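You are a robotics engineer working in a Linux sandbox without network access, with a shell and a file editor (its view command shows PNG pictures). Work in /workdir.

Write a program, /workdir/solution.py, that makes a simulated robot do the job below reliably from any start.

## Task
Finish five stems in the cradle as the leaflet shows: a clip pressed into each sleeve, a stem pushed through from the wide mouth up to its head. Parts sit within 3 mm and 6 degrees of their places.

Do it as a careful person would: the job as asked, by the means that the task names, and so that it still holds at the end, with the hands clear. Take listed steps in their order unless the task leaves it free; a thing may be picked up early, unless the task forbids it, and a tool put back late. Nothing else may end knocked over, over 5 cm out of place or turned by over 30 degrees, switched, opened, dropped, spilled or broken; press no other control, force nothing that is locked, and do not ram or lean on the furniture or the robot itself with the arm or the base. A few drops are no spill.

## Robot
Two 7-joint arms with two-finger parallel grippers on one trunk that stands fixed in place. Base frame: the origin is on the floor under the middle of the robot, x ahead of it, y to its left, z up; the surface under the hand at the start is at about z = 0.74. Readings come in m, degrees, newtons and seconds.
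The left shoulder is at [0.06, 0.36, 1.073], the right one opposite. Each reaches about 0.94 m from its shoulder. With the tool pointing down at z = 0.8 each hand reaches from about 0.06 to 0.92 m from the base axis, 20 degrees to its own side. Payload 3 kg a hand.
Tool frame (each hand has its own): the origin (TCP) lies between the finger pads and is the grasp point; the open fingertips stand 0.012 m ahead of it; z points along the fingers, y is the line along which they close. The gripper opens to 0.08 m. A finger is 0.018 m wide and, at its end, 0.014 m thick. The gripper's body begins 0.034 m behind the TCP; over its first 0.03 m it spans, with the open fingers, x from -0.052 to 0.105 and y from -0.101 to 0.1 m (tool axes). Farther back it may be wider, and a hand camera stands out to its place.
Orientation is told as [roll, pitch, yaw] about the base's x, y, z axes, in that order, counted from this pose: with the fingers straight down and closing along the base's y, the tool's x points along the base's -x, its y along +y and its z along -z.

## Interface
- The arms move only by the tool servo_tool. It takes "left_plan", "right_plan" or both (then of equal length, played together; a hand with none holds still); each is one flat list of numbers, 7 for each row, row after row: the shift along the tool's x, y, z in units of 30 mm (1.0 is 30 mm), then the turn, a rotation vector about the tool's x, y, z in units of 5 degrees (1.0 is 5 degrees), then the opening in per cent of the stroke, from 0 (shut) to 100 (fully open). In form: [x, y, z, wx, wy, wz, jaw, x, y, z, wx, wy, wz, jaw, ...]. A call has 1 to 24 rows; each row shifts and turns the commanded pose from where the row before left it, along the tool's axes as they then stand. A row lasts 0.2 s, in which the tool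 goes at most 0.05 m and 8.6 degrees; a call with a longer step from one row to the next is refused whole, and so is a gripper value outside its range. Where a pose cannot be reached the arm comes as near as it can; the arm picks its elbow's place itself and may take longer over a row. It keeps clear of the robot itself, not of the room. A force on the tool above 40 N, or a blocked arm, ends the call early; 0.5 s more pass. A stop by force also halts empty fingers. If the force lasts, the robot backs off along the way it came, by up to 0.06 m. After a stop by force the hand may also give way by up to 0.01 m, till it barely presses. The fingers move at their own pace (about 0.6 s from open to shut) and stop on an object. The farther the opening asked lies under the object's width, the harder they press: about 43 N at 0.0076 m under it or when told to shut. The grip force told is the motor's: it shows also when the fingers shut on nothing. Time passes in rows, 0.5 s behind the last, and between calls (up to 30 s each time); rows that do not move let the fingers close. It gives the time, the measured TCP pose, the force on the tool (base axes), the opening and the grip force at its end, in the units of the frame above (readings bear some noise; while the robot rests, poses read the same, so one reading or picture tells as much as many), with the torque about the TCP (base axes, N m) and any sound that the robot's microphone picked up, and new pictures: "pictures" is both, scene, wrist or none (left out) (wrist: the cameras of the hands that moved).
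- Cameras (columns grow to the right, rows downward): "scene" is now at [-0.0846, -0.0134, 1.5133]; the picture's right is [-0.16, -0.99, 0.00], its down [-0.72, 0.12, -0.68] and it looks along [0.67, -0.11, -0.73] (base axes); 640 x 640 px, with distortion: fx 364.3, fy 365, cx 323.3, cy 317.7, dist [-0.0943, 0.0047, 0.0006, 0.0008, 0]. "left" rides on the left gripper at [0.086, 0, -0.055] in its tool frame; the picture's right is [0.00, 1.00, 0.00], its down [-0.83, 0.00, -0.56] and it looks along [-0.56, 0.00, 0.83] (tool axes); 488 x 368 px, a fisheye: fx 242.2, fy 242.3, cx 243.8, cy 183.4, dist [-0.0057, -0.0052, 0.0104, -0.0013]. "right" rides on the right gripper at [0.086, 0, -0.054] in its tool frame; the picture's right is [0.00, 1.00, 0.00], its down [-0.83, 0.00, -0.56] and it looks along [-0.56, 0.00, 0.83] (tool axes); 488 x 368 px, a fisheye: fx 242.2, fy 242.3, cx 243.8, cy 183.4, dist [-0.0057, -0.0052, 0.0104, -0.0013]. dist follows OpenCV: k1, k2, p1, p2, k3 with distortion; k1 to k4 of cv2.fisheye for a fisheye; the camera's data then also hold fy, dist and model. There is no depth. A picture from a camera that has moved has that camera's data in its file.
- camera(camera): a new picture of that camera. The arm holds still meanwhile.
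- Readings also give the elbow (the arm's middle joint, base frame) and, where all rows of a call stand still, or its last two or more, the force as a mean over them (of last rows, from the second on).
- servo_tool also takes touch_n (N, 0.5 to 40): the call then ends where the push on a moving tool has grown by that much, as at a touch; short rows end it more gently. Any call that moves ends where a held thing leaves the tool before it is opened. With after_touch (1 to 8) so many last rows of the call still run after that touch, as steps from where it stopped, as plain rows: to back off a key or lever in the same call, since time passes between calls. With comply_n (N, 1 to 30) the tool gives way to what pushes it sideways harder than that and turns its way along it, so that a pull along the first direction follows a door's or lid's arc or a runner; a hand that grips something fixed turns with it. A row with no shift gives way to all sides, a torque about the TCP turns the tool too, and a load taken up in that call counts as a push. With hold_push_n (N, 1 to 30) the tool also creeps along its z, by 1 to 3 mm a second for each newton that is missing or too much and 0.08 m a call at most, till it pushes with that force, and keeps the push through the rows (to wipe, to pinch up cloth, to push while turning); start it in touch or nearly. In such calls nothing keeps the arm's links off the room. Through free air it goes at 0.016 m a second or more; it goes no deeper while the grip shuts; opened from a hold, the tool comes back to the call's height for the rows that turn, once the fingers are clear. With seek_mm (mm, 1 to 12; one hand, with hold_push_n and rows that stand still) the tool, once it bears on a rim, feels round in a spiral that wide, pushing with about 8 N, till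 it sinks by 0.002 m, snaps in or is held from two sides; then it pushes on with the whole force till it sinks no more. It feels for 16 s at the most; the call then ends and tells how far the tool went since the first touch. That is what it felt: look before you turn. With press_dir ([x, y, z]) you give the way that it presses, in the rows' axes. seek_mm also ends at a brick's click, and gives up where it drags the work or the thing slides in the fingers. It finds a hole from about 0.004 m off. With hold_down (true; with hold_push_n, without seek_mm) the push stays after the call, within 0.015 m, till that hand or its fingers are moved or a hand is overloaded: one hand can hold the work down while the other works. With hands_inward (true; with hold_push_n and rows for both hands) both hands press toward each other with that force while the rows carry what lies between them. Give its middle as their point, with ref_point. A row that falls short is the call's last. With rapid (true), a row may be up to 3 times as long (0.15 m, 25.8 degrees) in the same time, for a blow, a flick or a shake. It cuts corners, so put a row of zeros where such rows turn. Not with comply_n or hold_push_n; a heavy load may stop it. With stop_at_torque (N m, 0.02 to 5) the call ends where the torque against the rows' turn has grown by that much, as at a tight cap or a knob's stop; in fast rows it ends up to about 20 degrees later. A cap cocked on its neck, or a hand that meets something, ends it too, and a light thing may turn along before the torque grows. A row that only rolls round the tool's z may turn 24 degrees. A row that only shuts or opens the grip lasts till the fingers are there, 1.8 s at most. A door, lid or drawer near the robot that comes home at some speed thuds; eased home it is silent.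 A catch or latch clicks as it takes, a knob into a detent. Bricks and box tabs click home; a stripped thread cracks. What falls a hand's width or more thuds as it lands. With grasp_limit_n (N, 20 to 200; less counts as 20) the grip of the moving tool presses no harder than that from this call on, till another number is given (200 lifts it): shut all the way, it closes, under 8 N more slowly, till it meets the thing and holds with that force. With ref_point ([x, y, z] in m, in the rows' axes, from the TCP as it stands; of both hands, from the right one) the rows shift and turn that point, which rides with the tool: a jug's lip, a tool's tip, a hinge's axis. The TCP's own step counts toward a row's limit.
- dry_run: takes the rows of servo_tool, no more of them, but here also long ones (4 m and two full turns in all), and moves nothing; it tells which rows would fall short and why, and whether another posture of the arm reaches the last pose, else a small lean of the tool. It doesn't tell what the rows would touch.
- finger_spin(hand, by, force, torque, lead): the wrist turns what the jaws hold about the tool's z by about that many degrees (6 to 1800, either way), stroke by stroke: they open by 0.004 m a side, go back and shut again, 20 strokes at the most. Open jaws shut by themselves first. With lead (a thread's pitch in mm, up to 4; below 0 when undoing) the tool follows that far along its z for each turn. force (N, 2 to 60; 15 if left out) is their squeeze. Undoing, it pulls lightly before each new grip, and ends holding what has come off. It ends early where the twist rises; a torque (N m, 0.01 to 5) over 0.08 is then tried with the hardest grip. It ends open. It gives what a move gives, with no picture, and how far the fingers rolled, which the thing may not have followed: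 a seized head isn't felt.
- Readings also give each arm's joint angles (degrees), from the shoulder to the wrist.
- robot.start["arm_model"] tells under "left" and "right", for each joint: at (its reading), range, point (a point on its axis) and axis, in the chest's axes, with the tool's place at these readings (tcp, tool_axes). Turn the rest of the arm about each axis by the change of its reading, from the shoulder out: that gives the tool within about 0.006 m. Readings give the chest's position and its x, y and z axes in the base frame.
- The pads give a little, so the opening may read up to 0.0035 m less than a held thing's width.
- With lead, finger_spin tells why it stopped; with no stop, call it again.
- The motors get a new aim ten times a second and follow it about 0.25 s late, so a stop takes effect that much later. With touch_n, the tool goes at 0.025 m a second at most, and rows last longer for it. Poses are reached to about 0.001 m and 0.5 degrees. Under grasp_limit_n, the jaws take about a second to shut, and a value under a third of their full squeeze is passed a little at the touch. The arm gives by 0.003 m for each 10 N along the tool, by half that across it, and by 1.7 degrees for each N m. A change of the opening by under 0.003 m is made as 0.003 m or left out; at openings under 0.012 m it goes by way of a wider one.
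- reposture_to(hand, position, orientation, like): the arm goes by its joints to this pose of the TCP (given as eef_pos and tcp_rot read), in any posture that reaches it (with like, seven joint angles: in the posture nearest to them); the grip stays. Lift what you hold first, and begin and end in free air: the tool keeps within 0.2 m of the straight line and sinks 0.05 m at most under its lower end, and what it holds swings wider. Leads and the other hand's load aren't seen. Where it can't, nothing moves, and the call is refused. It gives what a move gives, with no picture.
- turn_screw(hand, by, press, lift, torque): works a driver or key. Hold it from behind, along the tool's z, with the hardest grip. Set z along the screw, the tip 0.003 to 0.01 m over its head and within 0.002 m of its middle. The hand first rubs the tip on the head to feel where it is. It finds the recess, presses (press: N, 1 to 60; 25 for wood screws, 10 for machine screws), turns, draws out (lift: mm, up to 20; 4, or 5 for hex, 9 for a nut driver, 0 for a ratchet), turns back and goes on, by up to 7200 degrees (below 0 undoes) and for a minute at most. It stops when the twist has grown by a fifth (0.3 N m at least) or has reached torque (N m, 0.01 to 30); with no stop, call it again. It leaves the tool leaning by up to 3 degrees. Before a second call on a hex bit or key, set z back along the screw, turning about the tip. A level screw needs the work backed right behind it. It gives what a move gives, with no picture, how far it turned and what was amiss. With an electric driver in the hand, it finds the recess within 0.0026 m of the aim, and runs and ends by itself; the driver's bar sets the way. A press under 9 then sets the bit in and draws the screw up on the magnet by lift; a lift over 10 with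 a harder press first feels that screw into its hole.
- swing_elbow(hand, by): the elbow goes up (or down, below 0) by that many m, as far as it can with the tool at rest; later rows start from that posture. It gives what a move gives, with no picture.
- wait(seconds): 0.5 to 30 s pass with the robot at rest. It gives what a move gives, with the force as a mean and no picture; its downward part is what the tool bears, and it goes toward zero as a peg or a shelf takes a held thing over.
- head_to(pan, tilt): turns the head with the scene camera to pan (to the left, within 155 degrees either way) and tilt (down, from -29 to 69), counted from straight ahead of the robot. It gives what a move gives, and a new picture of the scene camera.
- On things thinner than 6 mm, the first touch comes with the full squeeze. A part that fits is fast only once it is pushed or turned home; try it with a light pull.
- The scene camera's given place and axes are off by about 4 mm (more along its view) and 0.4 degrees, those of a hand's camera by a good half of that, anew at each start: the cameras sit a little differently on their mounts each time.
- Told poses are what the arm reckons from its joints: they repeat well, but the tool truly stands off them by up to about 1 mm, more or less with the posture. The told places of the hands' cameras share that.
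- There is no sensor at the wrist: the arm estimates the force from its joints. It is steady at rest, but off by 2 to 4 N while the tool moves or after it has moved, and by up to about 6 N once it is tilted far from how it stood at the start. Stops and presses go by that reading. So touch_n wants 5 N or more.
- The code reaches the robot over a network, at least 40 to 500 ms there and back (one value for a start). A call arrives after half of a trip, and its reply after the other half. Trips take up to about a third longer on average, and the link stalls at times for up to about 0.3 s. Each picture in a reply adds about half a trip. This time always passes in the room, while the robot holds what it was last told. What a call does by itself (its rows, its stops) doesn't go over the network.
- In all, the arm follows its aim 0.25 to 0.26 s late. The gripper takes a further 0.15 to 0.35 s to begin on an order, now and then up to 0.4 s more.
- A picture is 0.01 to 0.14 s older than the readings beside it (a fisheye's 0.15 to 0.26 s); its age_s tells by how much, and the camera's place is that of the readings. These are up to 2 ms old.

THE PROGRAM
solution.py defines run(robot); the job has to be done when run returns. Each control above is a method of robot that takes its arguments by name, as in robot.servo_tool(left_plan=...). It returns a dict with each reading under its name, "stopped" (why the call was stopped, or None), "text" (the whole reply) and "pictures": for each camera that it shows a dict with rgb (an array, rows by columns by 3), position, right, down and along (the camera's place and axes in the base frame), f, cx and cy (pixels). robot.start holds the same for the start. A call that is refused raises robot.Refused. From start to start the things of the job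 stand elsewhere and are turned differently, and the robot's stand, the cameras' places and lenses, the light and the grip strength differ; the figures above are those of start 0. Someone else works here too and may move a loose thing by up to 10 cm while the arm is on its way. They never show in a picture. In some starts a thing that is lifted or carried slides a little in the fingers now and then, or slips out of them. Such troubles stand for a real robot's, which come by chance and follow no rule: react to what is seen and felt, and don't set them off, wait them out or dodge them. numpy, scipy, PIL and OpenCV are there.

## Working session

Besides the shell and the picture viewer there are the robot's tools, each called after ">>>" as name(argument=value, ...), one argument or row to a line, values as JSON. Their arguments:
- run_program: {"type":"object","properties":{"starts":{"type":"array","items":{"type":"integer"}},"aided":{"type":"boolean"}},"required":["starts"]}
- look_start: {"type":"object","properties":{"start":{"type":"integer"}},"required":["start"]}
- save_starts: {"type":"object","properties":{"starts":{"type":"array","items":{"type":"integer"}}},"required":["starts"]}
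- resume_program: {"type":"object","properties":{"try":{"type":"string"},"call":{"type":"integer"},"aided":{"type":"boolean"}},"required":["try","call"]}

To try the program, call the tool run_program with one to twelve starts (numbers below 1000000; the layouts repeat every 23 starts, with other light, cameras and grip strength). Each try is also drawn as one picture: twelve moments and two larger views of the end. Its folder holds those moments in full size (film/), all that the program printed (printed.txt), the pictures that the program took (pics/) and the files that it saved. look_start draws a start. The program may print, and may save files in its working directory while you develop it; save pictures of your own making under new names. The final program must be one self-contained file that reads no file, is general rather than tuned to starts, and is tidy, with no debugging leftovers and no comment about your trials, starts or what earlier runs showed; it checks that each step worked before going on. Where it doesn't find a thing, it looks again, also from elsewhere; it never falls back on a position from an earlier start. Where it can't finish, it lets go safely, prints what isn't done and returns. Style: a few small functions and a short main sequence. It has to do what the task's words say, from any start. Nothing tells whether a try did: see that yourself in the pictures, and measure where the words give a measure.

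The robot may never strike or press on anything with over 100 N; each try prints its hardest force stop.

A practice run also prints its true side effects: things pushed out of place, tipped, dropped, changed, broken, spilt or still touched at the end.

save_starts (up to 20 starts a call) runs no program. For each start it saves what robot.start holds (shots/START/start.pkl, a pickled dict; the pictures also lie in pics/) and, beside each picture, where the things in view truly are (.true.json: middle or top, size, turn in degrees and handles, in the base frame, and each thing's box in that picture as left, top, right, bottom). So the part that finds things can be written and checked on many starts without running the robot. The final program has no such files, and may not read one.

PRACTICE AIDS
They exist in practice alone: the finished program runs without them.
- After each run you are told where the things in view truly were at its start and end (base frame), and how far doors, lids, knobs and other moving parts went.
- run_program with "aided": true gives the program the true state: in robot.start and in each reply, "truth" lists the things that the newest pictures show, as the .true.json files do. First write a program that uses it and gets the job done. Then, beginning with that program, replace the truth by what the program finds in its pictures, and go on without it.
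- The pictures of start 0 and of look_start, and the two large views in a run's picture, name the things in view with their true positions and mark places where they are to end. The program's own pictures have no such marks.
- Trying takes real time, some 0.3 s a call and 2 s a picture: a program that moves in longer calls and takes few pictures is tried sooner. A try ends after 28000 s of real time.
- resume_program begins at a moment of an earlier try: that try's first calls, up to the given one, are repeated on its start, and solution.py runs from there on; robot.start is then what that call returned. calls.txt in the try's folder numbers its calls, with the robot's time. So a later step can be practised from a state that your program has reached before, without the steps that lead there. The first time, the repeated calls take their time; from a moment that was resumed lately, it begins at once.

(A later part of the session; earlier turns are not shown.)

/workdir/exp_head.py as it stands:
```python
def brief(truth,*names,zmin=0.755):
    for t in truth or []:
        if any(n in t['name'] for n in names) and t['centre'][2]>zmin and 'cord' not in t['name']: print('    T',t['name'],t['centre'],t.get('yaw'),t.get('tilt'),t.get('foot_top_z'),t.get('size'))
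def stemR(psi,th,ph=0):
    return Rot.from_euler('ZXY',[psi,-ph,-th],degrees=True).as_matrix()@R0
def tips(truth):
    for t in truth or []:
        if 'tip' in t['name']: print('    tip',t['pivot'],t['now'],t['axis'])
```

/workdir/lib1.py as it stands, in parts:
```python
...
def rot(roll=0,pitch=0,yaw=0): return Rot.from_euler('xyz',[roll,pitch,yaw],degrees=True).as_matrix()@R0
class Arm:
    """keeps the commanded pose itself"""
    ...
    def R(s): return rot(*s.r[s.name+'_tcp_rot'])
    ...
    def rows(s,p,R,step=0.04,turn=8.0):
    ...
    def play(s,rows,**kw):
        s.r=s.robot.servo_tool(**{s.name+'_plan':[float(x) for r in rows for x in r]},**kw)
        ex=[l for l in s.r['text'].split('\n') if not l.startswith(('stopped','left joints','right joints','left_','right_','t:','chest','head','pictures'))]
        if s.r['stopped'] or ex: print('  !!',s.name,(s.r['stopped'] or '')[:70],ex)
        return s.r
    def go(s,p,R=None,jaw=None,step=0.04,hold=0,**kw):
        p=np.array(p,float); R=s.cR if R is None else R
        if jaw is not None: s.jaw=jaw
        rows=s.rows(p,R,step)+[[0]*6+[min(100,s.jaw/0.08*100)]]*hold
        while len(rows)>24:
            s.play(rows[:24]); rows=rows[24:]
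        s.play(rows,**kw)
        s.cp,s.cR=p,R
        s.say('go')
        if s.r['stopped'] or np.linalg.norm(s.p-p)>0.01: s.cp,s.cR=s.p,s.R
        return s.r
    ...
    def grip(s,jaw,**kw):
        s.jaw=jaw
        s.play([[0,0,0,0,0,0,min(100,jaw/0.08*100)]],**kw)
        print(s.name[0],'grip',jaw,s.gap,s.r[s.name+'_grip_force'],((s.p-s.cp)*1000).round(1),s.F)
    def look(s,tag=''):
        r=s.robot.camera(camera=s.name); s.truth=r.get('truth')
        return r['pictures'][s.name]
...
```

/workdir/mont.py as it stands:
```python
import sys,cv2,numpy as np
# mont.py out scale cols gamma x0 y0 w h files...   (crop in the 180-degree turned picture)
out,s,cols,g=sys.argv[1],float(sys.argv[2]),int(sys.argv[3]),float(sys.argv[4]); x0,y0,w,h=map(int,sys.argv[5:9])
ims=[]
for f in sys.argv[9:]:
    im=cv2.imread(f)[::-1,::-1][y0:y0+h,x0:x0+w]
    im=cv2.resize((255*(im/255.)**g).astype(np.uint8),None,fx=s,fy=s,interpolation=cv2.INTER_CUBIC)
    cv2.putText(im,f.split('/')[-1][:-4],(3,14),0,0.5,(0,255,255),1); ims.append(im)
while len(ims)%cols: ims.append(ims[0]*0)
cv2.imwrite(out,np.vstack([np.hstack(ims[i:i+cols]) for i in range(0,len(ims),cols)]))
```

View /workdir/tmp/a.png

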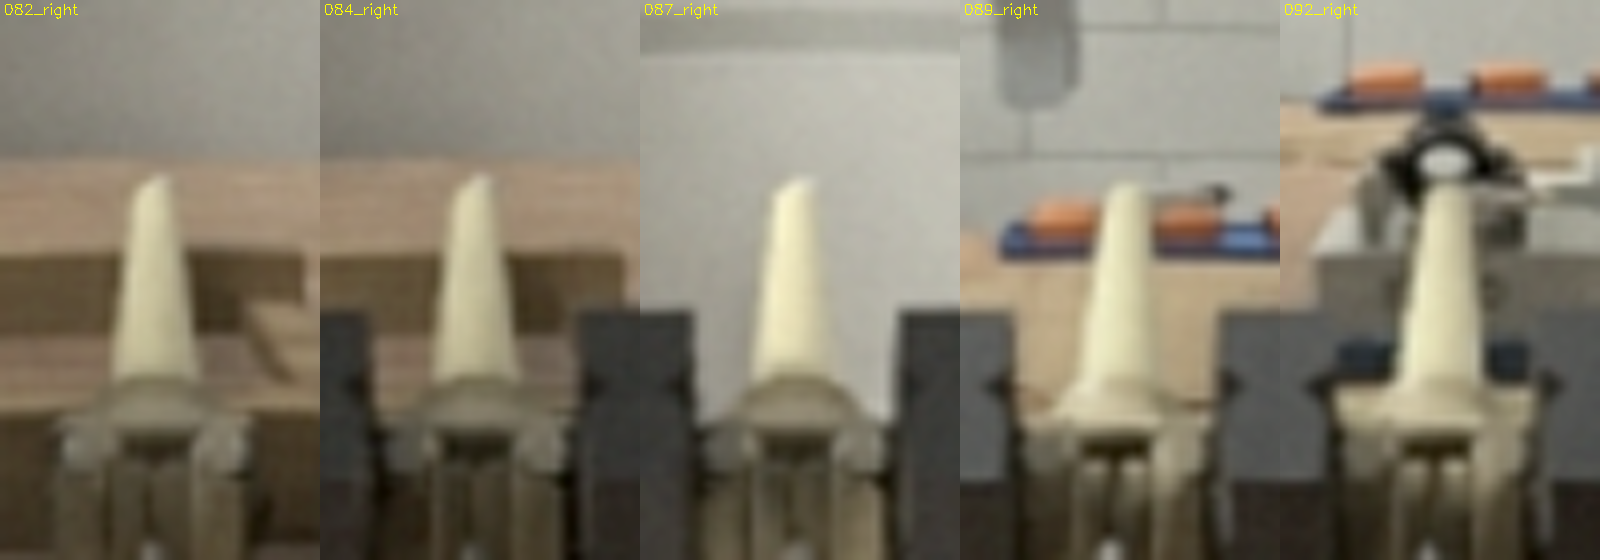

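```bash
cd /workdir; sed -i 's/def go(s,p,R=None,jaw=None,step=0.04,hold=0,\*\*kw):/def go(s,p,R=None,jaw=None,step=0.04,hold=0,turn=8.0,quiet=False,**kw):/; s/rows=s.rows(p,R,step)+/rows=s.rows(p,R,step,turn)+/; s/^        s.say(.go.)/        if not quiet: s.say("go")/' lib1.py; cat lib1.py exp_head.py > solution.py; cat >> solution.py <<'E'
def run(robot):
    L=Arm(robot,'left'); R=Arm(robot,'right'); R.jaw=0
    R.cp=np.array([0.6803,-0.3424,0.7798]); R.cR=stemR(90,20)
    L.go([0.68,-0.10,0.88],rot(0,0,0))
    R.go(R.cp+[0,0,0.06]); piv=np.array([0.6803,-0.143,0.836]); d=R.cp-piv
    L.look(); tips(L.truth)
    def swing(a0,a1,per):
        n=int(np.ceil(abs(a1-a0)/per)); rows=[]
        for a in np.linspace(a0,a1,n+1)[1:]:
            Q=Rot.from_euler('z',a,degrees=True).as_matrix(); p=piv+Q@d; Rr=Q@stemR(90,20)
            rows+=R.rows(p,Rr,0.05,8.6); R.cp,R.cR=p,Rr
        while rows: R.play(rows[:24]); rows=rows[24:]
        L.look(); print(a0,a1,per,end=''); tips(L.truth)
    swing(0,-30,8); swing(-30,0,2); swing(0,-30,2); swing(-30,0,0.7); swing(0,-30,4); swing(-30,0,4)
    robot.wait(seconds=20); L.look(); tips(L.truth)
E
```

```text
(no output)
```

>>> resume_program(
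  try="runs/012_start0",
  call=72,
  aided=true,
)

```text
start 0: the program ran to its end; ended at 169 s after 18 calls; force stops 0; side effects: th stem5 is still touched; picture: runs/013_start0/film.png
truly, at the start (base frame, m): bare sleeve middle [0.587, 0.191, 0.748], turned 5.0 degrees; bare stem middle [0.7, -0.21, 0.755], turned 6.0 degrees; bare sleeve middle [0.587, 0.114, 0.748], turned 165.0 degrees; bare stem middle [0.702, -0.245, 0.755], turned 4.0 degrees; bare sleeve middle [0.849, 0.142, 0.748], turned -135.0 degrees; bare stem middle [0.704, -0.281, 0.755], turned 3.0 degrees; bare sleeve middle [0.725, 0.118, 0.748], turned -28.0 degrees; bare stem middle [0.706, -0.317, 0.755], turned 2.0 degrees; bare sleeve middle [0.795, 0.307, 0.748], turned 124.0 degrees; bare stem middle [0.708, -0.353, 0.755], turned 0.0 degrees; roller clip middle [0.708, 0.245, 0.742], turned -179.0 degrees; tied white cord middle [0.538, -0.235, 0.741]; tied white cord middle [0.539, -0.266, 0.741]; tied white cord middle [0.54, -0.301, 0.74]; tied white cord middle [0.541, -0.336, 0.74]; tied white cord middle [0.543, -0.368, 0.739]
truly, at the end (base frame, m): bare sleeve middle [0.68, -0.067, 0.776], turned 90.0 degrees; bare stem middle [0.7, -0.21, 0.755], turned 6.0 degrees; bare sleeve middle [0.587, 0.114, 0.748], turned 165.0 degrees; bare stem middle [0.702, -0.245, 0.755], turned 4.0 degrees; bare sleeve middle [0.849, 0.142, 0.748], turned -135.0 degrees; bare stem middle [0.704, -0.281, 0.755], turned 3.0 degrees; bare sleeve middle [0.725, 0.118, 0.748], turned -28.0 degrees; bare stem middle [0.706, -0.317, 0.755], turned 2.0 degrees; bare sleeve middle [0.795, 0.307, 0.748], turned 124.0 degrees; bare stem middle [0.678, -0.245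, 0.837], turned 90.0 degrees; roller clip middle [0.68, -0.065, 0.784], turned 90.0 degrees; roller clip middle [0.652, -0.14, 0.742], turned -170.0 degrees; roller clip middle [0.743, -0.121, 0.742], turned -71.0 degrees; roller clip middle [0.644, -0.055, 0.742], turned 171.0 degrees; white tip middle [0.685, -0.133, 0.837], turned to -32.8 degrees (shut 0.0, open 90.0); tied white cord middle [0.675, -0.396, 0.792]
truly, parts that move: white tip turns from 0 (shut) to 90 (open) degrees: 4 at the start, -42.8 to 4 on the way, -32.8 at the end; white tip turns from 0 (shut) to 90 (open) degrees: 8 at the start, 8 to 8 on the way, 8 at the end; white tip turns from 0 (shut) to 90 (open) degrees: -5 at the start, -5 to -5 on the way, -5 at the end
l go [ 680. -100.  880.] err [-0.1  0.   1.3] [-0.1 -0.1 -0.2] F [0.3 0.  1.2] gap 0.0797 q [36 54  0 63  0 63 36] t 113.4
r go [ 680.3 -342.4  839.8] err [-0.9  0.2 -0.5] [-0.1  0.1 -0.1] F [ 0.7  0.1 -0.8] gap 0.0109 q [-37  39  37 111  -4  38 -93] t 114.9
    tip [0.68, -0.143, 0.835] -42.8 [0.0, 0.0, 1.0]
0 -30 8    tip [0.679, -0.143, 0.835] -32.1 [0.0, 0.0, 1.0]
-30 0 2    tip [0.681, -0.144, 0.835] -33.4 [0.0, 0.01, 1.0]
0 -30 2    tip [0.679, -0.144, 0.837] -32.5 [0.0, 0.0, 1.0]
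-30 0 0.7    tip [0.677, -0.144, 0.836] -32.5 [0.0, 0.0, 1.0]
0 -30 4    tip [0.678, -0.144, 0.837] -23.6 [0.0, 0.0, 1.0]
-30 0 4    tip [0.679, -0.144, 0.837] -32.8 [0.0, 0.0, 1.0]
    tip [0.678, -0.144, 0.837] -32.8 [0.0, 0.0, 1.0]
```

```bash
cd /workdir; tail -18 runs/012_start0/calls.txt | tr '\n' ';'; cat lib1.py exp_head.py > solution.py; cat >> solution.py <<'E'
def run(robot):
    L=Arm(robot,'left'); R=Arm(robot,'right'); R.jaw=0
    R.cp=np.array([0.6106,-0.353,0.8788]); R.cR=stemR(0,20)
    y0=-0.101-0.24; Ri=stemR(90,20); o=-Ri[:,2]*0.004
    R.go(o+[0.6803,y0,0.88],Ri,turn=1.5)
    R.go(o+[0.6803,y0,0.776],step=0.02); R.look()
    L.go([0.70,-0.04,0.84],rot()); L.look(); tips(L.truth)
    for y in list(np.arange(y0+0.02,-0.135,0.02))+list(np.arange(-0.130,-0.098,0.002)):
        r=R.go(o+[0.6803,y,0.776],step=0.005,hold=2,touch_n=25)
        if y<-0.2: L.look(); brief(L.truth,'sleeve'); tips(L.truth)
        elif y<-0.18: L.go([0.68,0.10,0.86])
        if 'snap' in r['text'] or r['stopped']: break
    R.look(); brief(R.truth,'sleeve','stem')
    R.grip(0.025); R.go(R.cp+[0,-0.01,0.06]); R.go([0.68,-0.3,0.9]); L.go([0.70,-0.04,0.86],rot()); L.look();  brief(L.truth,'sleeve','stem','clip')
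E
```

```text
55 83.3 s camera;56 86.3 s servo_tool;57 89.1 s servo_tool;58 89.6 s camera;59 92.2 s servo_tool;60 92.7 s camera;61 94.4 s servo_tool;62 94.9 s camera;63 97.0 s servo_tool;64 97.5 s camera;65 100.0 s servo_tool;66 100.5 s camera;67 104.3 s servo_tool;68 104.8 s camera;69 107.3 s servo_tool;70 107.9 s camera;71 110.5 s servo_tool;72 111.0 s camera;
```

>>> resume_program(
  try="runs/012_start0",
  call=66,
  aided=true,
)

```text
start 0: the program ran to its end; ended at 193 s after 47 calls; force stops 0; side effects: none; picture: runs/014_start0/film.png
truly, at the start (base frame, m): bare sleeve middle [0.587, 0.191, 0.748], turned 5.0 degrees; bare stem middle [0.7, -0.21, 0.755], turned 6.0 degrees; bare sleeve middle [0.587, 0.114, 0.748], turned 165.0 degrees; bare stem middle [0.702, -0.245, 0.755], turned 4.0 degrees; bare sleeve middle [0.849, 0.142, 0.748], turned -135.0 degrees; bare stem middle [0.704, -0.281, 0.755], turned 3.0 degrees; bare sleeve middle [0.725, 0.118, 0.748], turned -28.0 degrees; bare stem middle [0.706, -0.317, 0.755], turned 2.0 degrees; bare sleeve middle [0.795, 0.307, 0.748], turned 124.0 degrees; bare stem middle [0.708, -0.353, 0.755], turned 0.0 degrees; roller clip middle [0.708, 0.245, 0.742], turned -179.0 degrees; tied white cord middle [0.538, -0.235, 0.741]; tied white cord middle [0.539, -0.266, 0.741]; tied white cord middle [0.54, -0.301, 0.74]; tied white cord middle [0.541, -0.336, 0.74]; tied white cord middle [0.543, -0.368, 0.739]
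truly, at the end (base frame, m): bare sleeve middle [0.68, -0.066, 0.776], turned 90.0 degrees; bare stem middle [0.7, -0.21, 0.755], turned 6.0 degrees; bare sleeve middle [0.587, 0.114, 0.748], turned 165.0 degrees; bare stem middle [0.702, -0.245, 0.755], turned 4.0 degrees; bare sleeve middle [0.849, 0.142, 0.748], turned -135.0 degrees; bare stem middle [0.704, -0.281, 0.755], turned 3.0 degrees; bare sleeve middle [0.725, 0.118, 0.748], turned -28.0 degrees; bare stem middle [0.706, -0.317, 0.755], turned 2.0 degrees; bare sleeve middle [0.795, 0.307, 0.748], turned 124.0 degrees; bare stem middle [0.681, -0.015, 0.774], turned 89.0 degrees; roller clip middle [0.68, -0.064, 0.784], turned 90.0 degrees; roller clip middle [0.652, -0.14, 0.742], turned -170.0 degrees; roller clip middle [0.743, -0.121, 0.742], turned -71.0 degrees; roller clip middle [0.644, -0.055, 0.742], turned 171.0 degrees; roller clip middle [0.805, 0.09, 0.742], turned -5.0 degrees; clip bar middle [0.597, -0.017, 0.746], turned -90.0 degrees
truly, parts that move: white tip turns from 0 (shut) to 90 (open) degrees: 4 at the start, -2.7 to 4 on the way, -0.8 at the end; white tip turns from 0 (shut) to 90 (open) degrees: 8 at the start, 8 to 8 on the way, 8 at the end; white tip turns from 0 (shut) to 90 (open) degrees: -5 at the start, -5 to -5 on the way, -5 at the end
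 -123.4  779.8] err [-0.3  2.  -1.8] [-0.1 -0.1 -0.2] F [-1.4 -1.7  0.6] gap 0.0109 q [-11  49  31 104  -7  28 -74] t 162.7
r go [ 680.3 -121.4  779.8] err [-0.2  2.  -1.9] [-0.1 -0.1 -0.2] F [ 0.2 -0.8 -1.6] gap 0.0109 q [-11  49  31 103  -7  28 -74] t 164.4
r go [ 680.3 -119.4  779.8] err [-0.6  2.1 -1.7] [-0.1 -0.1 -0.2] F [ 1.2  1.1 -1.2] gap 0.0109 q [-10  49  31 103  -7  28 -74] t 166.1
r go [ 680.3 -117.4  779.8] err [-0.2  1.9 -1.3] [-0.2 -0.1 -0.2] F [ 1.2 -0.8 -0.9] gap 0.0109 q [-10  49  31 103  -7  28 -73] t 167.7
r go [ 680.3 -115.4  779.8] err [-0.2  1.9 -0.4] [-0.1 -0.2 -0.3] F [ 0.8 -1.5  0.5] gap 0.0109 q [-10  49  31 103  -7  28 -73] t 169.3
r go [ 680.3 -113.4  779.8] err [-0.2  0.4 -0.5] [-0.2 -0.1 -0.2] F [-1.6 -3.4  1.7] gap 0.0109 q [-10  49  31 103  -7  28 -73] t 171.0
r go [ 680.3 -111.4  779.8] err [ 0.  -1.3 -0.4] [-0.3  0.  -0.3] F [-3.3 -8.3  1.8] gap 0.0109 q [-10  49  31 103  -7  28 -73] t 172.6
r go [ 680.3 -109.4  779.8] err [ 0.2 -3.3 -0.4] [-0.4  0.  -0.3] F [ -3.5 -10.7   2.4] gap 0.0109 q [-10  49  31 103  -7  28 -73] t 174.3
r go [ 680.3 -107.4  779.8] err [ 0.3 -5.2 -0.4] [-0.5  0.  -0.3] F [ -3.6 -14.9   2.6] gap 0.0109 q [-10  49  30 103  -7  28 -73] t 175.9
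r go [ 680.3 -105.4  779.8] err [ 0.3 -7.1 -0.4] [-0.5  0.1 -0.4] F [ -6.9 -19.3   5.4] gap 0.0109 q [ -9  49  30 103  -7  29 -73] t 177.6
r go [ 680.3 -103.4  779.8] err [ 0.3 -9.1 -0.3] [-0.6  0.1 -0.4] F [ -6.3 -23.    5.4] gap 0.0109 q [ -9  49  30 103  -7  29 -72] t 179.2
r go [ 680.3 -101.4  779.8] err [  0.3 -10.9  -0.1] [-0.7  0.1 -0.4] F [ -8.7 -27.6   6.2] gap 0.0109 q [ -9  49  30 103  -7  29 -72] t 180.8
    T bare sleeve [0.68, -0.066, 0.776] 90.0 0 [0.767, 0.784] [0.068, 0.023, 0.017]
    T bare stem [0.681, -0.015, 0.775] 90.0 1 [0.77, 0.78] [0.203, 0.012, 0.008]
r grip 0.025 0.0248 0.1 [-0.1 -0.4  0.1] [-0.2  1.2 -1.2]
r go [ 680.6 -122.3  839.7] err [ 0.  12.5 -1.5] [ 0.6 -0.3  0.3] F [ 0.2  0.3 -1. ] gap 0.0248 q [-12  43  34 105  -5  33 -72] t 186.3
r go [ 680. -300.  900.] err [ 0.1  0.3 -0.3] [-0.1 -0.1 -0. ] F [-0.5  0.2 -0.4] gap 0.0248 q [-35  32  39 112   1  42 -91] t 189.2
l go [700. -40. 860.] err [0.6 0.6 1.2] [ 0.  -0.1  0.1] F [-1.   0.4  1.4] gap 0.0797 q [32 52  0 71  0 57 32] t 191.8
    T bare sleeve [0.68, -0.066, 0.776] 90.0 0 [0.767, 0.784] [0.068, 0.023, 0.017]
    T bare stem [0.681, -0.015, 0.774] 89.0 0 [0.77, 0.778] [0.203, 0.012, 0.008]
    T roller clip [0.68, -0.064, 0.784] 90.0 0 [0.782, 0.787] [0.012, 0.008, 0.005]
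```

```bash
cd /workdir; cut -c1-130 runs/014_start0/printed.txt | head -48; python mont.py tmp/a.png 1.2 3 0.7 0 0 488 368 $(ls runs/014_start0/pics/*_left.png | tail -9 | sed -n '2p;3p;4p;5p;6p;8p;9p') $(ls runs/014_start0/pics/*_right.png | tail -2)
```

```text
r go [ 680.3 -342.4  883.8] err [-1.   0.4 -0.7] [-0.1 -0.1 -0.2] F [ 0.2 -0.3 -0.9] gap 0.0109 q [-39  34  39 112  -1  43 -94] t 
r go [ 680.3 -342.4  779.8] err [-0.6  0.1  0.4] [-0.1 -0.1 -0.2] F [ 1.5 -0.9 -1.2] gap 0.0109 q [-34  46  33 109  -6  33 -94] t 
l go [700. -40. 840.] err [ 0.2 -0.4  1.1] [0.1 0.  0.1] F [1.4 0.4 0.1] gap 0.0797 q [32 54  0 71  0 56 32] t 120.7
r go [ 680.3 -322.4  779.8] err [-0.1  0.2 -0.1] [-0.2 -0.1 -0.2] F [-1.4 -0.4 -0.9] gap 0.0109 q [-32  46  33 110  -6  32 -92] t 
    T bare sleeve [0.68, -0.067, 0.776] 90.0 0 [0.767, 0.784] [0.068, 0.023, 0.017]
r go [ 680.3 -302.4  779.8] err [-0.1  0.5 -0.1] [-0.2 -0.1 -0.2] F [-0.4  0.2 -0.7] gap 0.0109 q [-30  46  33 110  -6  32 -90] t 
    T bare sleeve [0.68, -0.067, 0.776] 90.0 0 [0.767, 0.784] [0.068, 0.023, 0.017]
r go [ 680.3 -282.4  779.8] err [-0.7 -0.1 -0.1] [-0.2 -0.1 -0.2] F [-0.2 -1.8  0.6] gap 0.0109 q [-28  46  33 110  -6  31 -88] t 
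    T bare sleeve [0.68, -0.067, 0.776] 90.0 0 [0.767, 0.784] [0.068, 0.023, 0.017]
r go [ 680.3 -262.4  779.8] err [-0.6  0.8 -0.6] [-0.2 -0.1 -0.2] F [ 0.6 -1.2 -1.1] gap 0.0109 q [-26  46  33 110  -6  30 -87] t 
    T bare sleeve [0.68, -0.067, 0.776] 90.0 0 [0.767, 0.784] [0.068, 0.023, 0.017]
r go [ 680.3 -242.4  779.8] err [-0.5  0.9 -0.5] [-0.2 -0.1 -0.2] F [ 0.2 -0.4 -2.2] gap 0.0109 q [-24  46  32 109  -6  30 -85] t 
    T bare sleeve [0.68, -0.067, 0.776] 90.0 0 [0.767, 0.784] [0.068, 0.023, 0.017]
    tip [0.681, -0.042, 0.775] -2.7 [0.0, 0.0, 1.0]
r go [ 680.3 -222.4  779.8] err [-0.9  0.8 -0.8] [-0.1 -0.1 -0.2] F [-2.4  0.3 -1.9] gap 0.0109 q [-22  46  32 109  -6  29 -83] t 
    T bare sleeve [0.68, -0.067, 0.776] 90.0 0 [0.767, 0.784] [0.068, 0.023, 0.017]
    tip [0.68, -0.022, 0.775] -2.7 [0.0, 0.0, 1.0]
r go [ 680.3 -202.4  779.8] err [-0.1  1.  -1.3] [-0.1 -0.1 -0.2] F [ 1.2 -0.7  1.4] gap 0.0109 q [-20  47  32 108  -6  29 -81] t 
    T bare sleeve [0.68, -0.067, 0.776] 90.0 0 [0.767, 0.784] [0.068, 0.023, 0.017]
    tip [0.681, -0.002, 0.774] -2.7 [0.0, 0.0, 1.0]
r go [ 680.3 -182.4  779.8] err [-0.2  1.6 -1.3] [-0.1 -0.1 -0.2] F [ 1.5 -0.7 -2.9] gap 0.0109 q [-18  47  32 107  -6  28 -79] t 
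l go [680. 100. 860.] err [-0.2 -0.8  1.1] [ 0.  -0.1  0.1] F [-0.1 -0.5  0.9] gap 0.0797 q [24 36 -1 98  1 45 22] t 149.3
r go [ 680.3 -162.4  779.8] err [-0.8  2.1 -1.4] [-0.2 -0.1 -0.2] F [ 1.5  0.8 -0.8] gap 0.0109 q [-15  48  32 106  -7  28 -77] t 
r go [ 680.3 -142.4  779.8] err [-0.7  2.1 -1.8] [-0.1 -0.1 -0.2] F [ 1.3  0.4 -0.5] gap 0.0109 q [-13  48  31 105  -7  28 -76] t 
r go [ 680.3 -131.4  779.8] err [-0.5  2.  -1.6] [-0.2 -0.1 -0.2] F [ 0.3 -0.5 -0.9] gap 0.0109 q [-12  49  31 104  -7  28 -75] t 
r go [ 680.3 -129.4  779.8] err [-0.2  2.1 -1.6] [-0.2 -0.1 -0.2] F [-0.8  1.1  0.1] gap 0.0109 q [-12  49  31 104  -7  28 -74] t 
r go [ 680.3 -127.4  779.8] err [ 0.1  1.9 -1.9] [-0.2 -0.1 -0.2] F [-0.9  1.1 -1.3] gap 0.0109 q [-11  49  31 104  -7  28 -74] t 
r go [ 680.3 -125.4  779.8] err [-0.6  2.1 -1.7] [-0.1 -0.1 -0.2] F [-0.7 -0.8  0.3] gap 0.0109 q [-11  49  31 104  -7  28 -74] t 
r go [ 680.3 -123.4  779.8] err [-0.3  2.  -1.8] [-0.1 -0.1 -0.2] F [-1.4 -1.7  0.6] gap 0.0109 q [-11  49  31 104  -7  28 -74] t 
r go [ 680.3 -121.4  779.8] err [-0.2  2.  -1.9] [-0.1 -0.1 -0.2] F [ 0.2 -0.8 -1.6] gap 0.0109 q [-11  49  31 103  -7  28 -74] t 
r go [ 680.3 -119.4  779.8] err [-0.6  2.1 -1.7] [-0.1 -0.1 -0.2] F [ 1.2  1.1 -1.2] gap 0.0109 q [-10  49  31 103  -7  28 -74] t 
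r go [ 680.3 -117.4  779.8] err [-0.2  1.9 -1.3] [-0.2 -0.1 -0.2] F [ 1.2 -0.8 -0.9] gap 0.0109 q [-10  49  31 103  -7  28 -73] t 
r go [ 680.3 -115.4  779.8] err [-0.2  1.9 -0.4] [-0.1 -0.2 -0.3] F [ 0.8 -1.5  0.5] gap 0.0109 q [-10  49  31 103  -7  28 -73] t 
r go [ 680.3 -113.4  779.8] err [-0.2  0.4 -0.5] [-0.2 -0.1 -0.2] F [-1.6 -3.4  1.7] gap 0.0109 q [-10  49  31 103  -7  28 -73] t 
r go [ 680.3 -111.4  779.8] err [ 0.  -1.3 -0.4] [-0.3  0.  -0.3] F [-3.3 -8.3  1.8] gap 0.0109 q [-10  49  31 103  -7  28 -73] t 
r go [ 680.3 -109.4  779.8] err [ 0.2 -3.3 -0.4] [-0.4  0.  -0.3] F [ -3.5 -10.7   2.4] gap 0.0109 q [-10  49  31 103  -7  28 -73]
r go [ 680.3 -107.4  779.8] err [ 0.3 -5.2 -0.4] [-0.5  0.  -0.3] F [ -3.6 -14.9   2.6] gap 0.0109 q [-10  49  30 103  -7  28 -73]
r go [ 680.3 -105.4  779.8] err [ 0.3 -7.1 -0.4] [-0.5  0.1 -0.4] F [ -6.9 -19.3   5.4] gap 0.0109 q [ -9  49  30 103  -7  29 -73]
r go [ 680.3 -103.4  779.8] err [ 0.3 -9.1 -0.3] [-0.6  0.1 -0.4] F [ -6.3 -23.    5.4] gap 0.0109 q [ -9  49  30 103  -7  29 -72]
r go [ 680.3 -101.4  779.8] err [  0.3 -10.9  -0.1] [-0.7  0.1 -0.4] F [ -8.7 -27.6   6.2] gap 0.0109 q [ -9  49  30 103  -7  29 -
    T bare sleeve [0.68, -0.066, 0.776] 90.0 0 [0.767, 0.784] [0.068, 0.023, 0.017]
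    T bare stem [0.681, -0.015, 0.775] 90.0 1 [0.77, 0.78] [0.203, 0.012, 0.008]
r grip 0.025 0.0248 0.1 [-0.1 -0.4  0.1] [-0.2  1.2 -1.2]
r go [ 680.6 -122.3  839.7] err [ 0.  12.5 -1.5] [ 0.6 -0.3  0.3] F [ 0.2  0.3 -1. ] gap 0.0248 q [-12  43  34 105  -5  33 -72] t 
r go [ 680. -300.  900.] err [ 0.1  0.3 -0.3] [-0.1 -0.1 -0. ] F [-0.5  0.2 -0.4] gap 0.0248 q [-35  32  39 112   1  42 -91] t 189
l go [700. -40. 860.] err [0.6 0.6 1.2] [ 0.  -0.1  0.1] F [-1.   0.4  1.4] gap 0.0797 q [32 52  0 71  0 57 32] t 191.8
    T bare sleeve [0.68, -0.066, 0.776] 90.0 0 [0.767, 0.784] [0.068, 0.023, 0.017]
    T bare stem [0.681, -0.015, 0.774] 89.0 0 [0.77, 0.778] [0.203, 0.012, 0.008]
```

View /workdir/tmp/a.png

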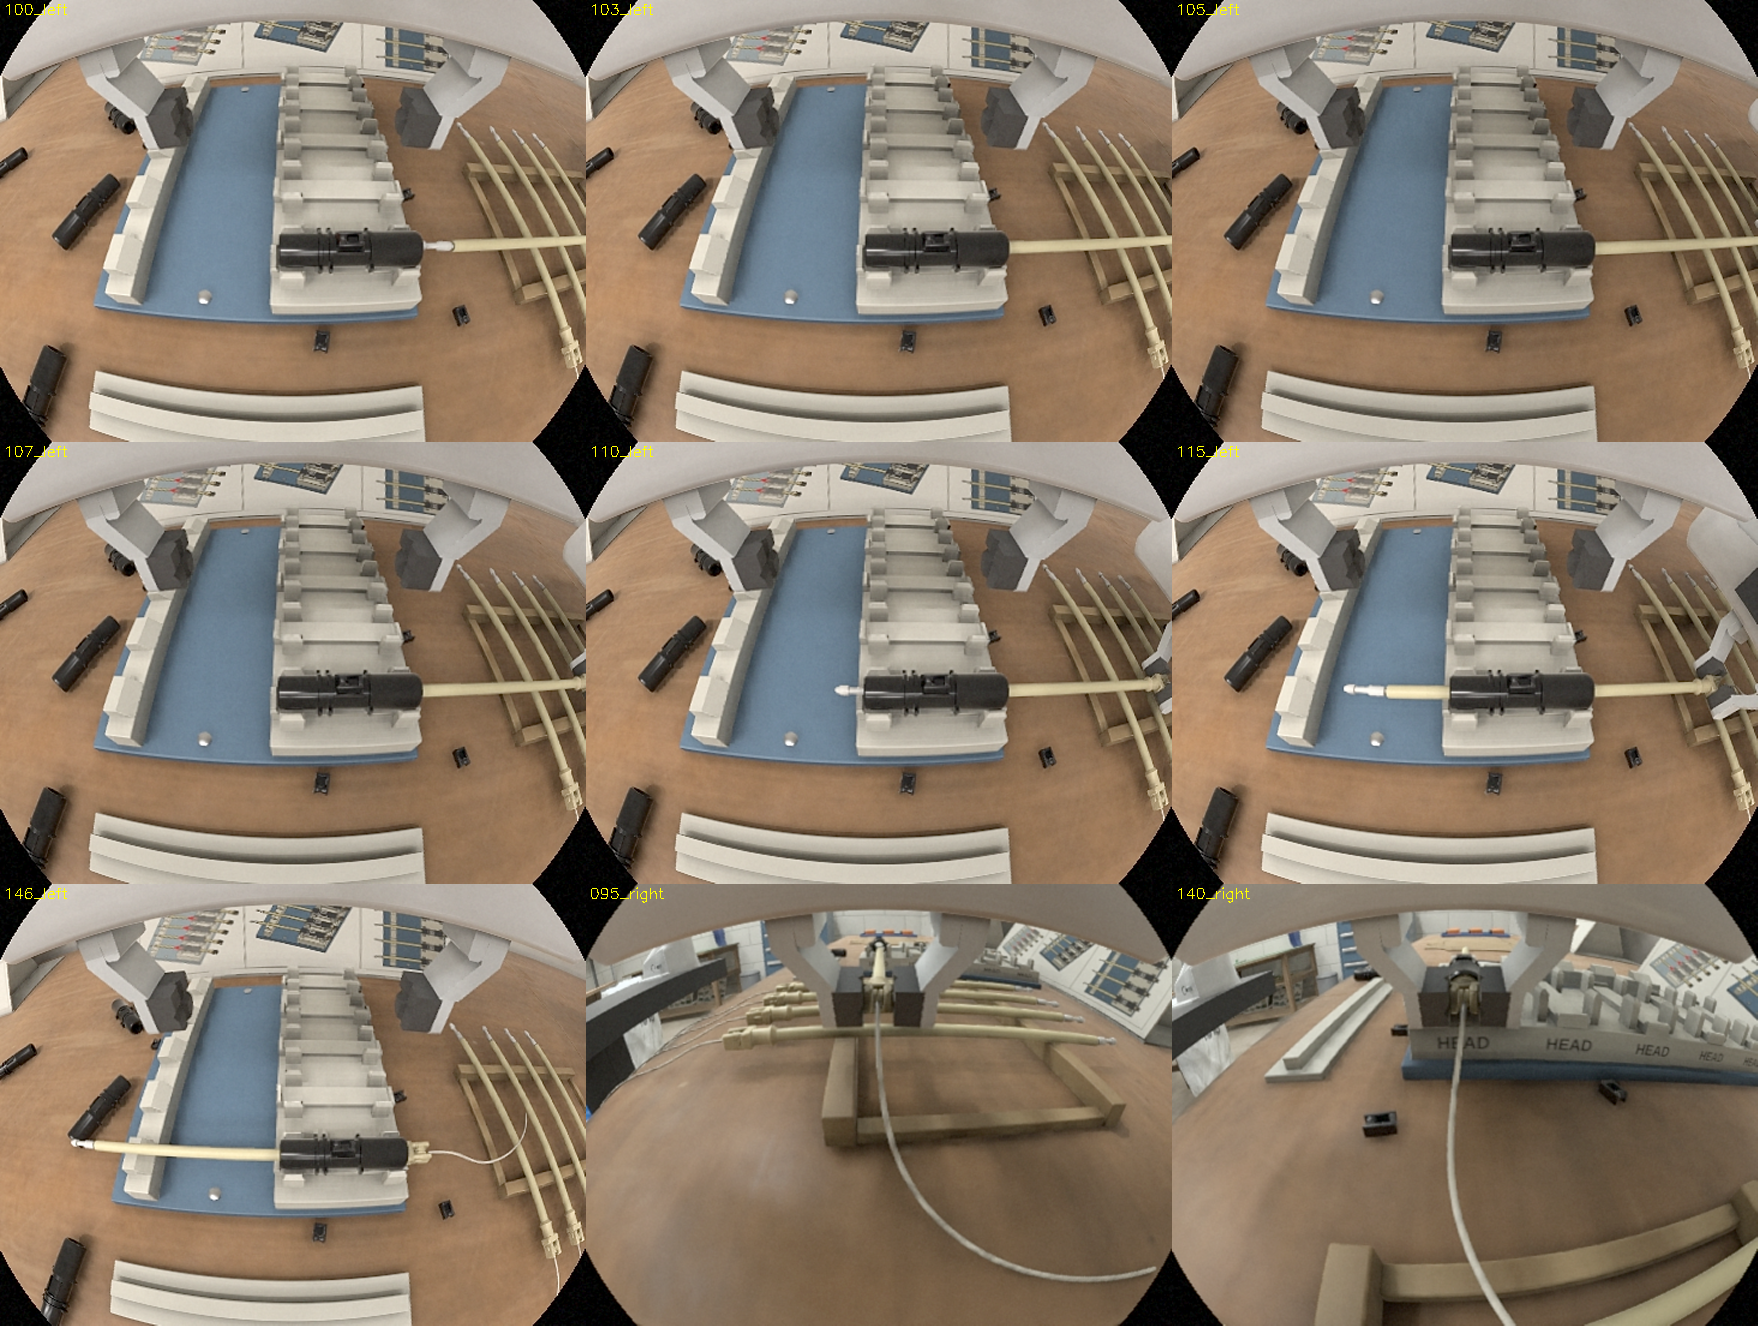

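```bash
cd /workdir; tail -1 runs/014_start0/calls.txt; cat lib1.py exp_head.py > solution.py; cat >> solution.py <<'E'
def run(robot):
    L=Arm(robot,'left'); R=Arm(robot,'right'); R.jaw=0
    L.go([0.72,-0.10,0.815],rot()); L.look(); brief(L.truth,'sleeve','stem','clip')
    L.go([0.66,0.12,0.88])
    Ri=stemR(90,10)
    R.go([0.6803,-0.15,0.83],Ri); R.go([0.6803,-0.135,0.7865]); R.look()
    R.go([0.6803,-0.11,0.7865],touch_n=5); R.look(); brief(R.truth,'sleeve','stem')
    for k in range(9):
        r=R.go(R.cp+[0,0.002,0],hold=2)
        if 'heard' in r['text']: break
    R.look(); brief(R.truth,'sleeve','stem')
    R.go(R.cp+[0,-0.025,0]); R.go(R.cp+[0,-0.01,0.06]); R.go([0.68,-0.3,0.9])
    L.go([0.72,-0.10,0.815],rot()); L.look();  brief(L.truth,'sleeve','stem','clip')
    L.go([0.66,0.12,0.88])
    R.go([0.88,-0.16,0.80],rot(0,-45,10),jaw=0.08); R.look()
    R.go([0.85,-0.17,0.86],rot(0,-25,10),jaw=0.08); R.look()
E
```

```text
113 192.3 s camera
```

>>> resume_program(
  try="runs/014_start0",
  call=113,
  aided=true,
)

```text
start 0: the program ran to its end; ended at 241 s after 28 calls; force stops 0; side effects: none; picture: runs/015_start0/film.png
truly, at the start (base frame, m): bare sleeve middle [0.587, 0.191, 0.748], turned 5.0 degrees; bare stem middle [0.7, -0.21, 0.755], turned 6.0 degrees; bare sleeve middle [0.587, 0.114, 0.748], turned 165.0 degrees; bare stem middle [0.702, -0.245, 0.755], turned 4.0 degrees; bare sleeve middle [0.849, 0.142, 0.748], turned -135.0 degrees; bare stem middle [0.704, -0.281, 0.755], turned 3.0 degrees; bare sleeve middle [0.725, 0.118, 0.748], turned -28.0 degrees; bare stem middle [0.706, -0.317, 0.755], turned 2.0 degrees; bare sleeve middle [0.795, 0.307, 0.748], turned 124.0 degrees; bare stem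 middle [0.708, -0.353, 0.755], turned 0.0 degrees; roller clip middle [0.708, 0.245, 0.742], turned -179.0 degrees; tied white cord middle [0.538, -0.235, 0.741]; tied white cord middle [0.539, -0.266, 0.741]; tied white cord middle [0.54, -0.301, 0.74]; tied white cord middle [0.541, -0.336, 0.74]; tied white cord middle [0.543, -0.368, 0.739]
truly, at the end (base frame, m): bare sleeve middle [0.68, -0.066, 0.776], turned 89.0 degrees; bare stem middle [0.7, -0.21, 0.755], turned 6.0 degrees; bare sleeve middle [0.587, 0.114, 0.748], turned 165.0 degrees; bare stem middle [0.702, -0.245, 0.755], turned 4.0 degrees; bare sleeve middle [0.849, 0.142, 0.748], turned -135.0 degrees; bare stem middle [0.704, -0.281, 0.755], turned 3.0 degrees; bare sleeve middle [0.725, 0.118, 0.748], turned -28.0 degrees; bare stem middle [0.706, -0.317, 0.755], turned 2.0 degrees; bare sleeve middle [0.795, 0.307, 0.748], turned 124.0 degrees; bare stem middle [0.681, -0.021, 0.774], turned 89.0 degrees; roller clip middle [0.68, -0.064, 0.784], turned 89.0 degrees; roller clip middle [0.652, -0.14, 0.742], turned -170.0 degrees; roller clip middle [0.743, -0.121, 0.742], turned -71.0 degrees; roller clip middle [0.644, -0.055, 0.742], turned 171.0 degrees; white tip middle [0.685, 0.094, 0.774], turned to -2.1 degrees (shut 0.0, open 90.0); white tip middle [0.813, -0.196, 0.755], turned to 4.0 degrees (shut 0.0, open 90.0)
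truly, parts that move: white tip turns from 0 (shut) to 90 (open) degrees: 4 at the start, -2.2 to 4 on the way, -2.1 at the end; white tip turns from 0 (shut) to 90 (open) degrees: 4 at the start, 4 to 4 on the way, 4 at the end; white tip turns from 0 (shut) to 90 (open) degrees: -7 at the start, -7 to -7 on the way, -7 at the end; white tip turns from 0 (shut) to 90 (open) degrees: -2.1 at the start, -2.1 to -2.1 on the way, -2.1 at the end
4 -1.7  0.5] [-0.1 -0.  -0.1] F [-0.1 -2.9  0.6] gap 0.0 q [ -5  46  26 102 -15  34 -64] t 206.4
r go [ 679.7 -123.6  786.4] err [ 0.8 -3.4  0.8] [-0.2 -0.  -0.2] F [-0.8 -7.2  1.2] gap 0.0 q [ -5  46  25 102 -15  34 -64] t 208.0
r go [ 679.7 -121.6  786.4] err [ 0.8 -5.2  0.5] [-0.3 -0.  -0.3] F [ -1.4 -10.7   2.1] gap 0.0 q [ -4  46  25 102 -15  34 -64] t 209.7
r go [ 679.7 -119.6  786.4] err [ 1.2 -7.1  0.6] [-0.4  0.1 -0.4] F [ -1.6 -11.9   1.5] gap 0.0 q [ -4  46  25 102 -15  34 -64] t 211.3
r go [ 679.7 -117.6  786.4] err [ 1.5 -8.9  0.8] [-0.5 -0.  -0.4] F [ -2.1 -15.8   0.5] gap 0.0 q [ -4  46  25 101 -15  34 -64] t 213.0
r go [ 679.7 -115.6  786.4] err [  2.2 -10.5   0.5] [-0.7  0.1 -0.5] F [ -1.3 -20.9   0.4] gap 0.0 q [ -4  46  25 101 -15  35 -64] t 214.7
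r go [ 681.9 -124.1  786.9] err [ 0.3 -1.9  0. ] [-0.1  0.1 -0.1] F [ -2.7 -24.8   0.8] gap 0.0 q [ -4  46  25 101 -15  35 -64] t 216.4
r go [ 681.9 -122.1  786.9] err [ 0.3 -3.8  0. ] [-0.2  0.1 -0.2] F [ -2.3 -28.8   1. ] gap 0.0 q [ -4  46  25 101 -15  35 -63] t 218.0
r go [ 681.9 -120.1  786.9] err [ 0.5 -5.9 -0.3] [-0.4  0.1 -0.3] F [ -0.7 -32.    1.5] gap 0.0 q [ -4  46  25 101 -16  35 -63] t 219.6
    T bare sleeve [0.68, -0.066, 0.776] 90.0 0 [0.767, 0.784] [0.068, 0.023, 0.017]
    T bare stem [0.68, -0.014, 0.774] 91.0 0 [0.77, 0.778] [0.203, 0.012, 0.008]
r go [ 681.9 -145.1  786.9] err [-2.1  9.8 -0.2] [ 0.7 -0.1  0.5] F [0.4 0.5 0.2] gap 0.0 q [ -6  46  26 103 -15  34 -65] t 222.6
r go [ 679.8 -145.3  846.7] err [-1.   0.6 -0.7] [0. 0. 0.] F [ 1.   1.4 -1.2] gap 0.0 q [ -9  39  29 105 -12  38 -67] t 224.0
r go [ 680. -300.  900.] err [-1.8  0.6  0. ] [ 0.1 -0.2 -0. ] F [ 0.6 -0.3 -1.5] gap 0.0 q [-26  28  31 112  -6  43 -83] t 226.1
l go [ 720. -100.  815.] err [-0.5 -0.4 -1.9] [0.2 0.1 0.1] F [-1.3 -1.   1.4] gap 0.0797 q [35 78  1 30 -1 72 35] t 228.9
    T bare sleeve [0.68, -0.066, 0.776] 89.0 0 [0.767, 0.784] [0.068, 0.023, 0.017]
    T bare stem [0.681, -0.021, 0.774] 89.0 0 [0.77, 0.778] [0.203, 0.012, 0.008]
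    T roller clip [0.68, -0.064, 0.784] 89.0 0 [0.782, 0.787] [0.012, 0.008, 0.005]
l go [660. 120. 880.] err [-0.6 -0.7 -0.3] [0. 0. 0.] F [ 1.  -1.4  2. ] gap 0.0797 q [ 22  30   0 105   0  44  22] t 232.3
r go [ 880. -160.  800.] err [-0.6 -1.4  1.1] [ 0.  -0.1 -0.2] F [ 2.  -0.2  0.5] gap 0.0797 q [ 21  67  -7  72  21  -4 -10] t 236.3
r go [ 850. -170.  860.] err [-0.1 -0.5  0.6] [ 0.  -0.2 -0.1] F [ 0.3  1.2 -1.4] gap 0.0797 q [ 25  54 -14  78  18  25  -6] t 239.5
```

```bash
cd /workdir; cut -c1-130 runs/015_start0/printed.txt | head -16; python mont.py tmp/a.png 1.7 2 0.7 0 0 488 368 $(ls runs/015_start0/pics/*_left.png | tail -2) $(ls runs/015_start0/pics/*_right.png | tail -4)
```

```text
l go [ 720. -100.  815.] err [-1.1  0.1 -0.9] [0.1 0.1 0.1] F [ 0.9 -0.7  2.2] gap 0.0797 q [35 76  0 33 -1 71 35] t 194.6
    T bare sleeve [0.68, -0.066, 0.776] 90.0 0 [0.767, 0.784] [0.068, 0.023, 0.017]
    T bare stem [0.681, -0.015, 0.774] 89.0 0 [0.77, 0.778] [0.203, 0.012, 0.008]
    T roller clip [0.68, -0.064, 0.784] 90.0 0 [0.782, 0.787] [0.012, 0.008, 0.005]
l go [660. 120. 880.] err [-1.1 -0.3 -0.1] [-0.1 -0.   0.1] F [-0.2 -1.   1.4] gap 0.0797 q [ 22  30  -1 106   0  44  22] t 198.0
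r go [ 680.3 -150.   830. ] err [-0.1 -0.5 -0.3] [-0.1  0.3  0.3] F [ 0.6 -1.5 -0.1] gap 0.0 q [ -9  40  28 105 -13  37 -67] t 200
r go [ 680.3 -135.   786.5] err [-0.1  0.3 -0.4] [-0.   0.3  0.4] F [ 1.   0.7 -0.9] gap 0.0 q [ -6  46  26 102 -15  34 -65] t 201
  !! right stopped in row 1 (right hand): the force on the tool changed by as muc []
r go [ 680.3 -110.   786.5] err [ -0.6 -17.6  -0.1] [-0.   0.3  0.4] F [-0.1 -1.2 -0.3] gap 0.0 q [ -5  46  26 102 -15  34 -65] t 
    T bare sleeve [0.68, -0.066, 0.776] 90.0 0 [0.767, 0.784] [0.068, 0.023, 0.017]
    T bare stem [0.681, -0.015, 0.778] 90.0 3 [0.769, 0.787] [0.203, 0.012, 0.008]
r go [ 679.7 -125.6  786.4] err [ 0.4 -1.7  0.5] [-0.1 -0.  -0.1] F [-0.1 -2.9  0.6] gap 0.0 q [ -5  46  26 102 -15  34 -64] t 206
r go [ 679.7 -123.6  786.4] err [ 0.8 -3.4  0.8] [-0.2 -0.  -0.2] F [-0.8 -7.2  1.2] gap 0.0 q [ -5  46  25 102 -15  34 -64] t 208
r go [ 679.7 -121.6  786.4] err [ 0.8 -5.2  0.5] [-0.3 -0.  -0.3] F [ -1.4 -10.7   2.1] gap 0.0 q [ -4  46  25 102 -15  34 -64] t 
r go [ 679.7 -119.6  786.4] err [ 1.2 -7.1  0.6] [-0.4  0.1 -0.4] F [ -1.6 -11.9   1.5] gap 0.0 q [ -4  46  25 102 -15  34 -64] t 
r go [ 679.7 -117.6  786.4] err [ 1.5 -8.9  0.8] [-0.5 -0.  -0.4] F [ -2.1 -15.8   0.5] gap 0.0 q [ -4  46  25 101 -15  34 -64] t 
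```

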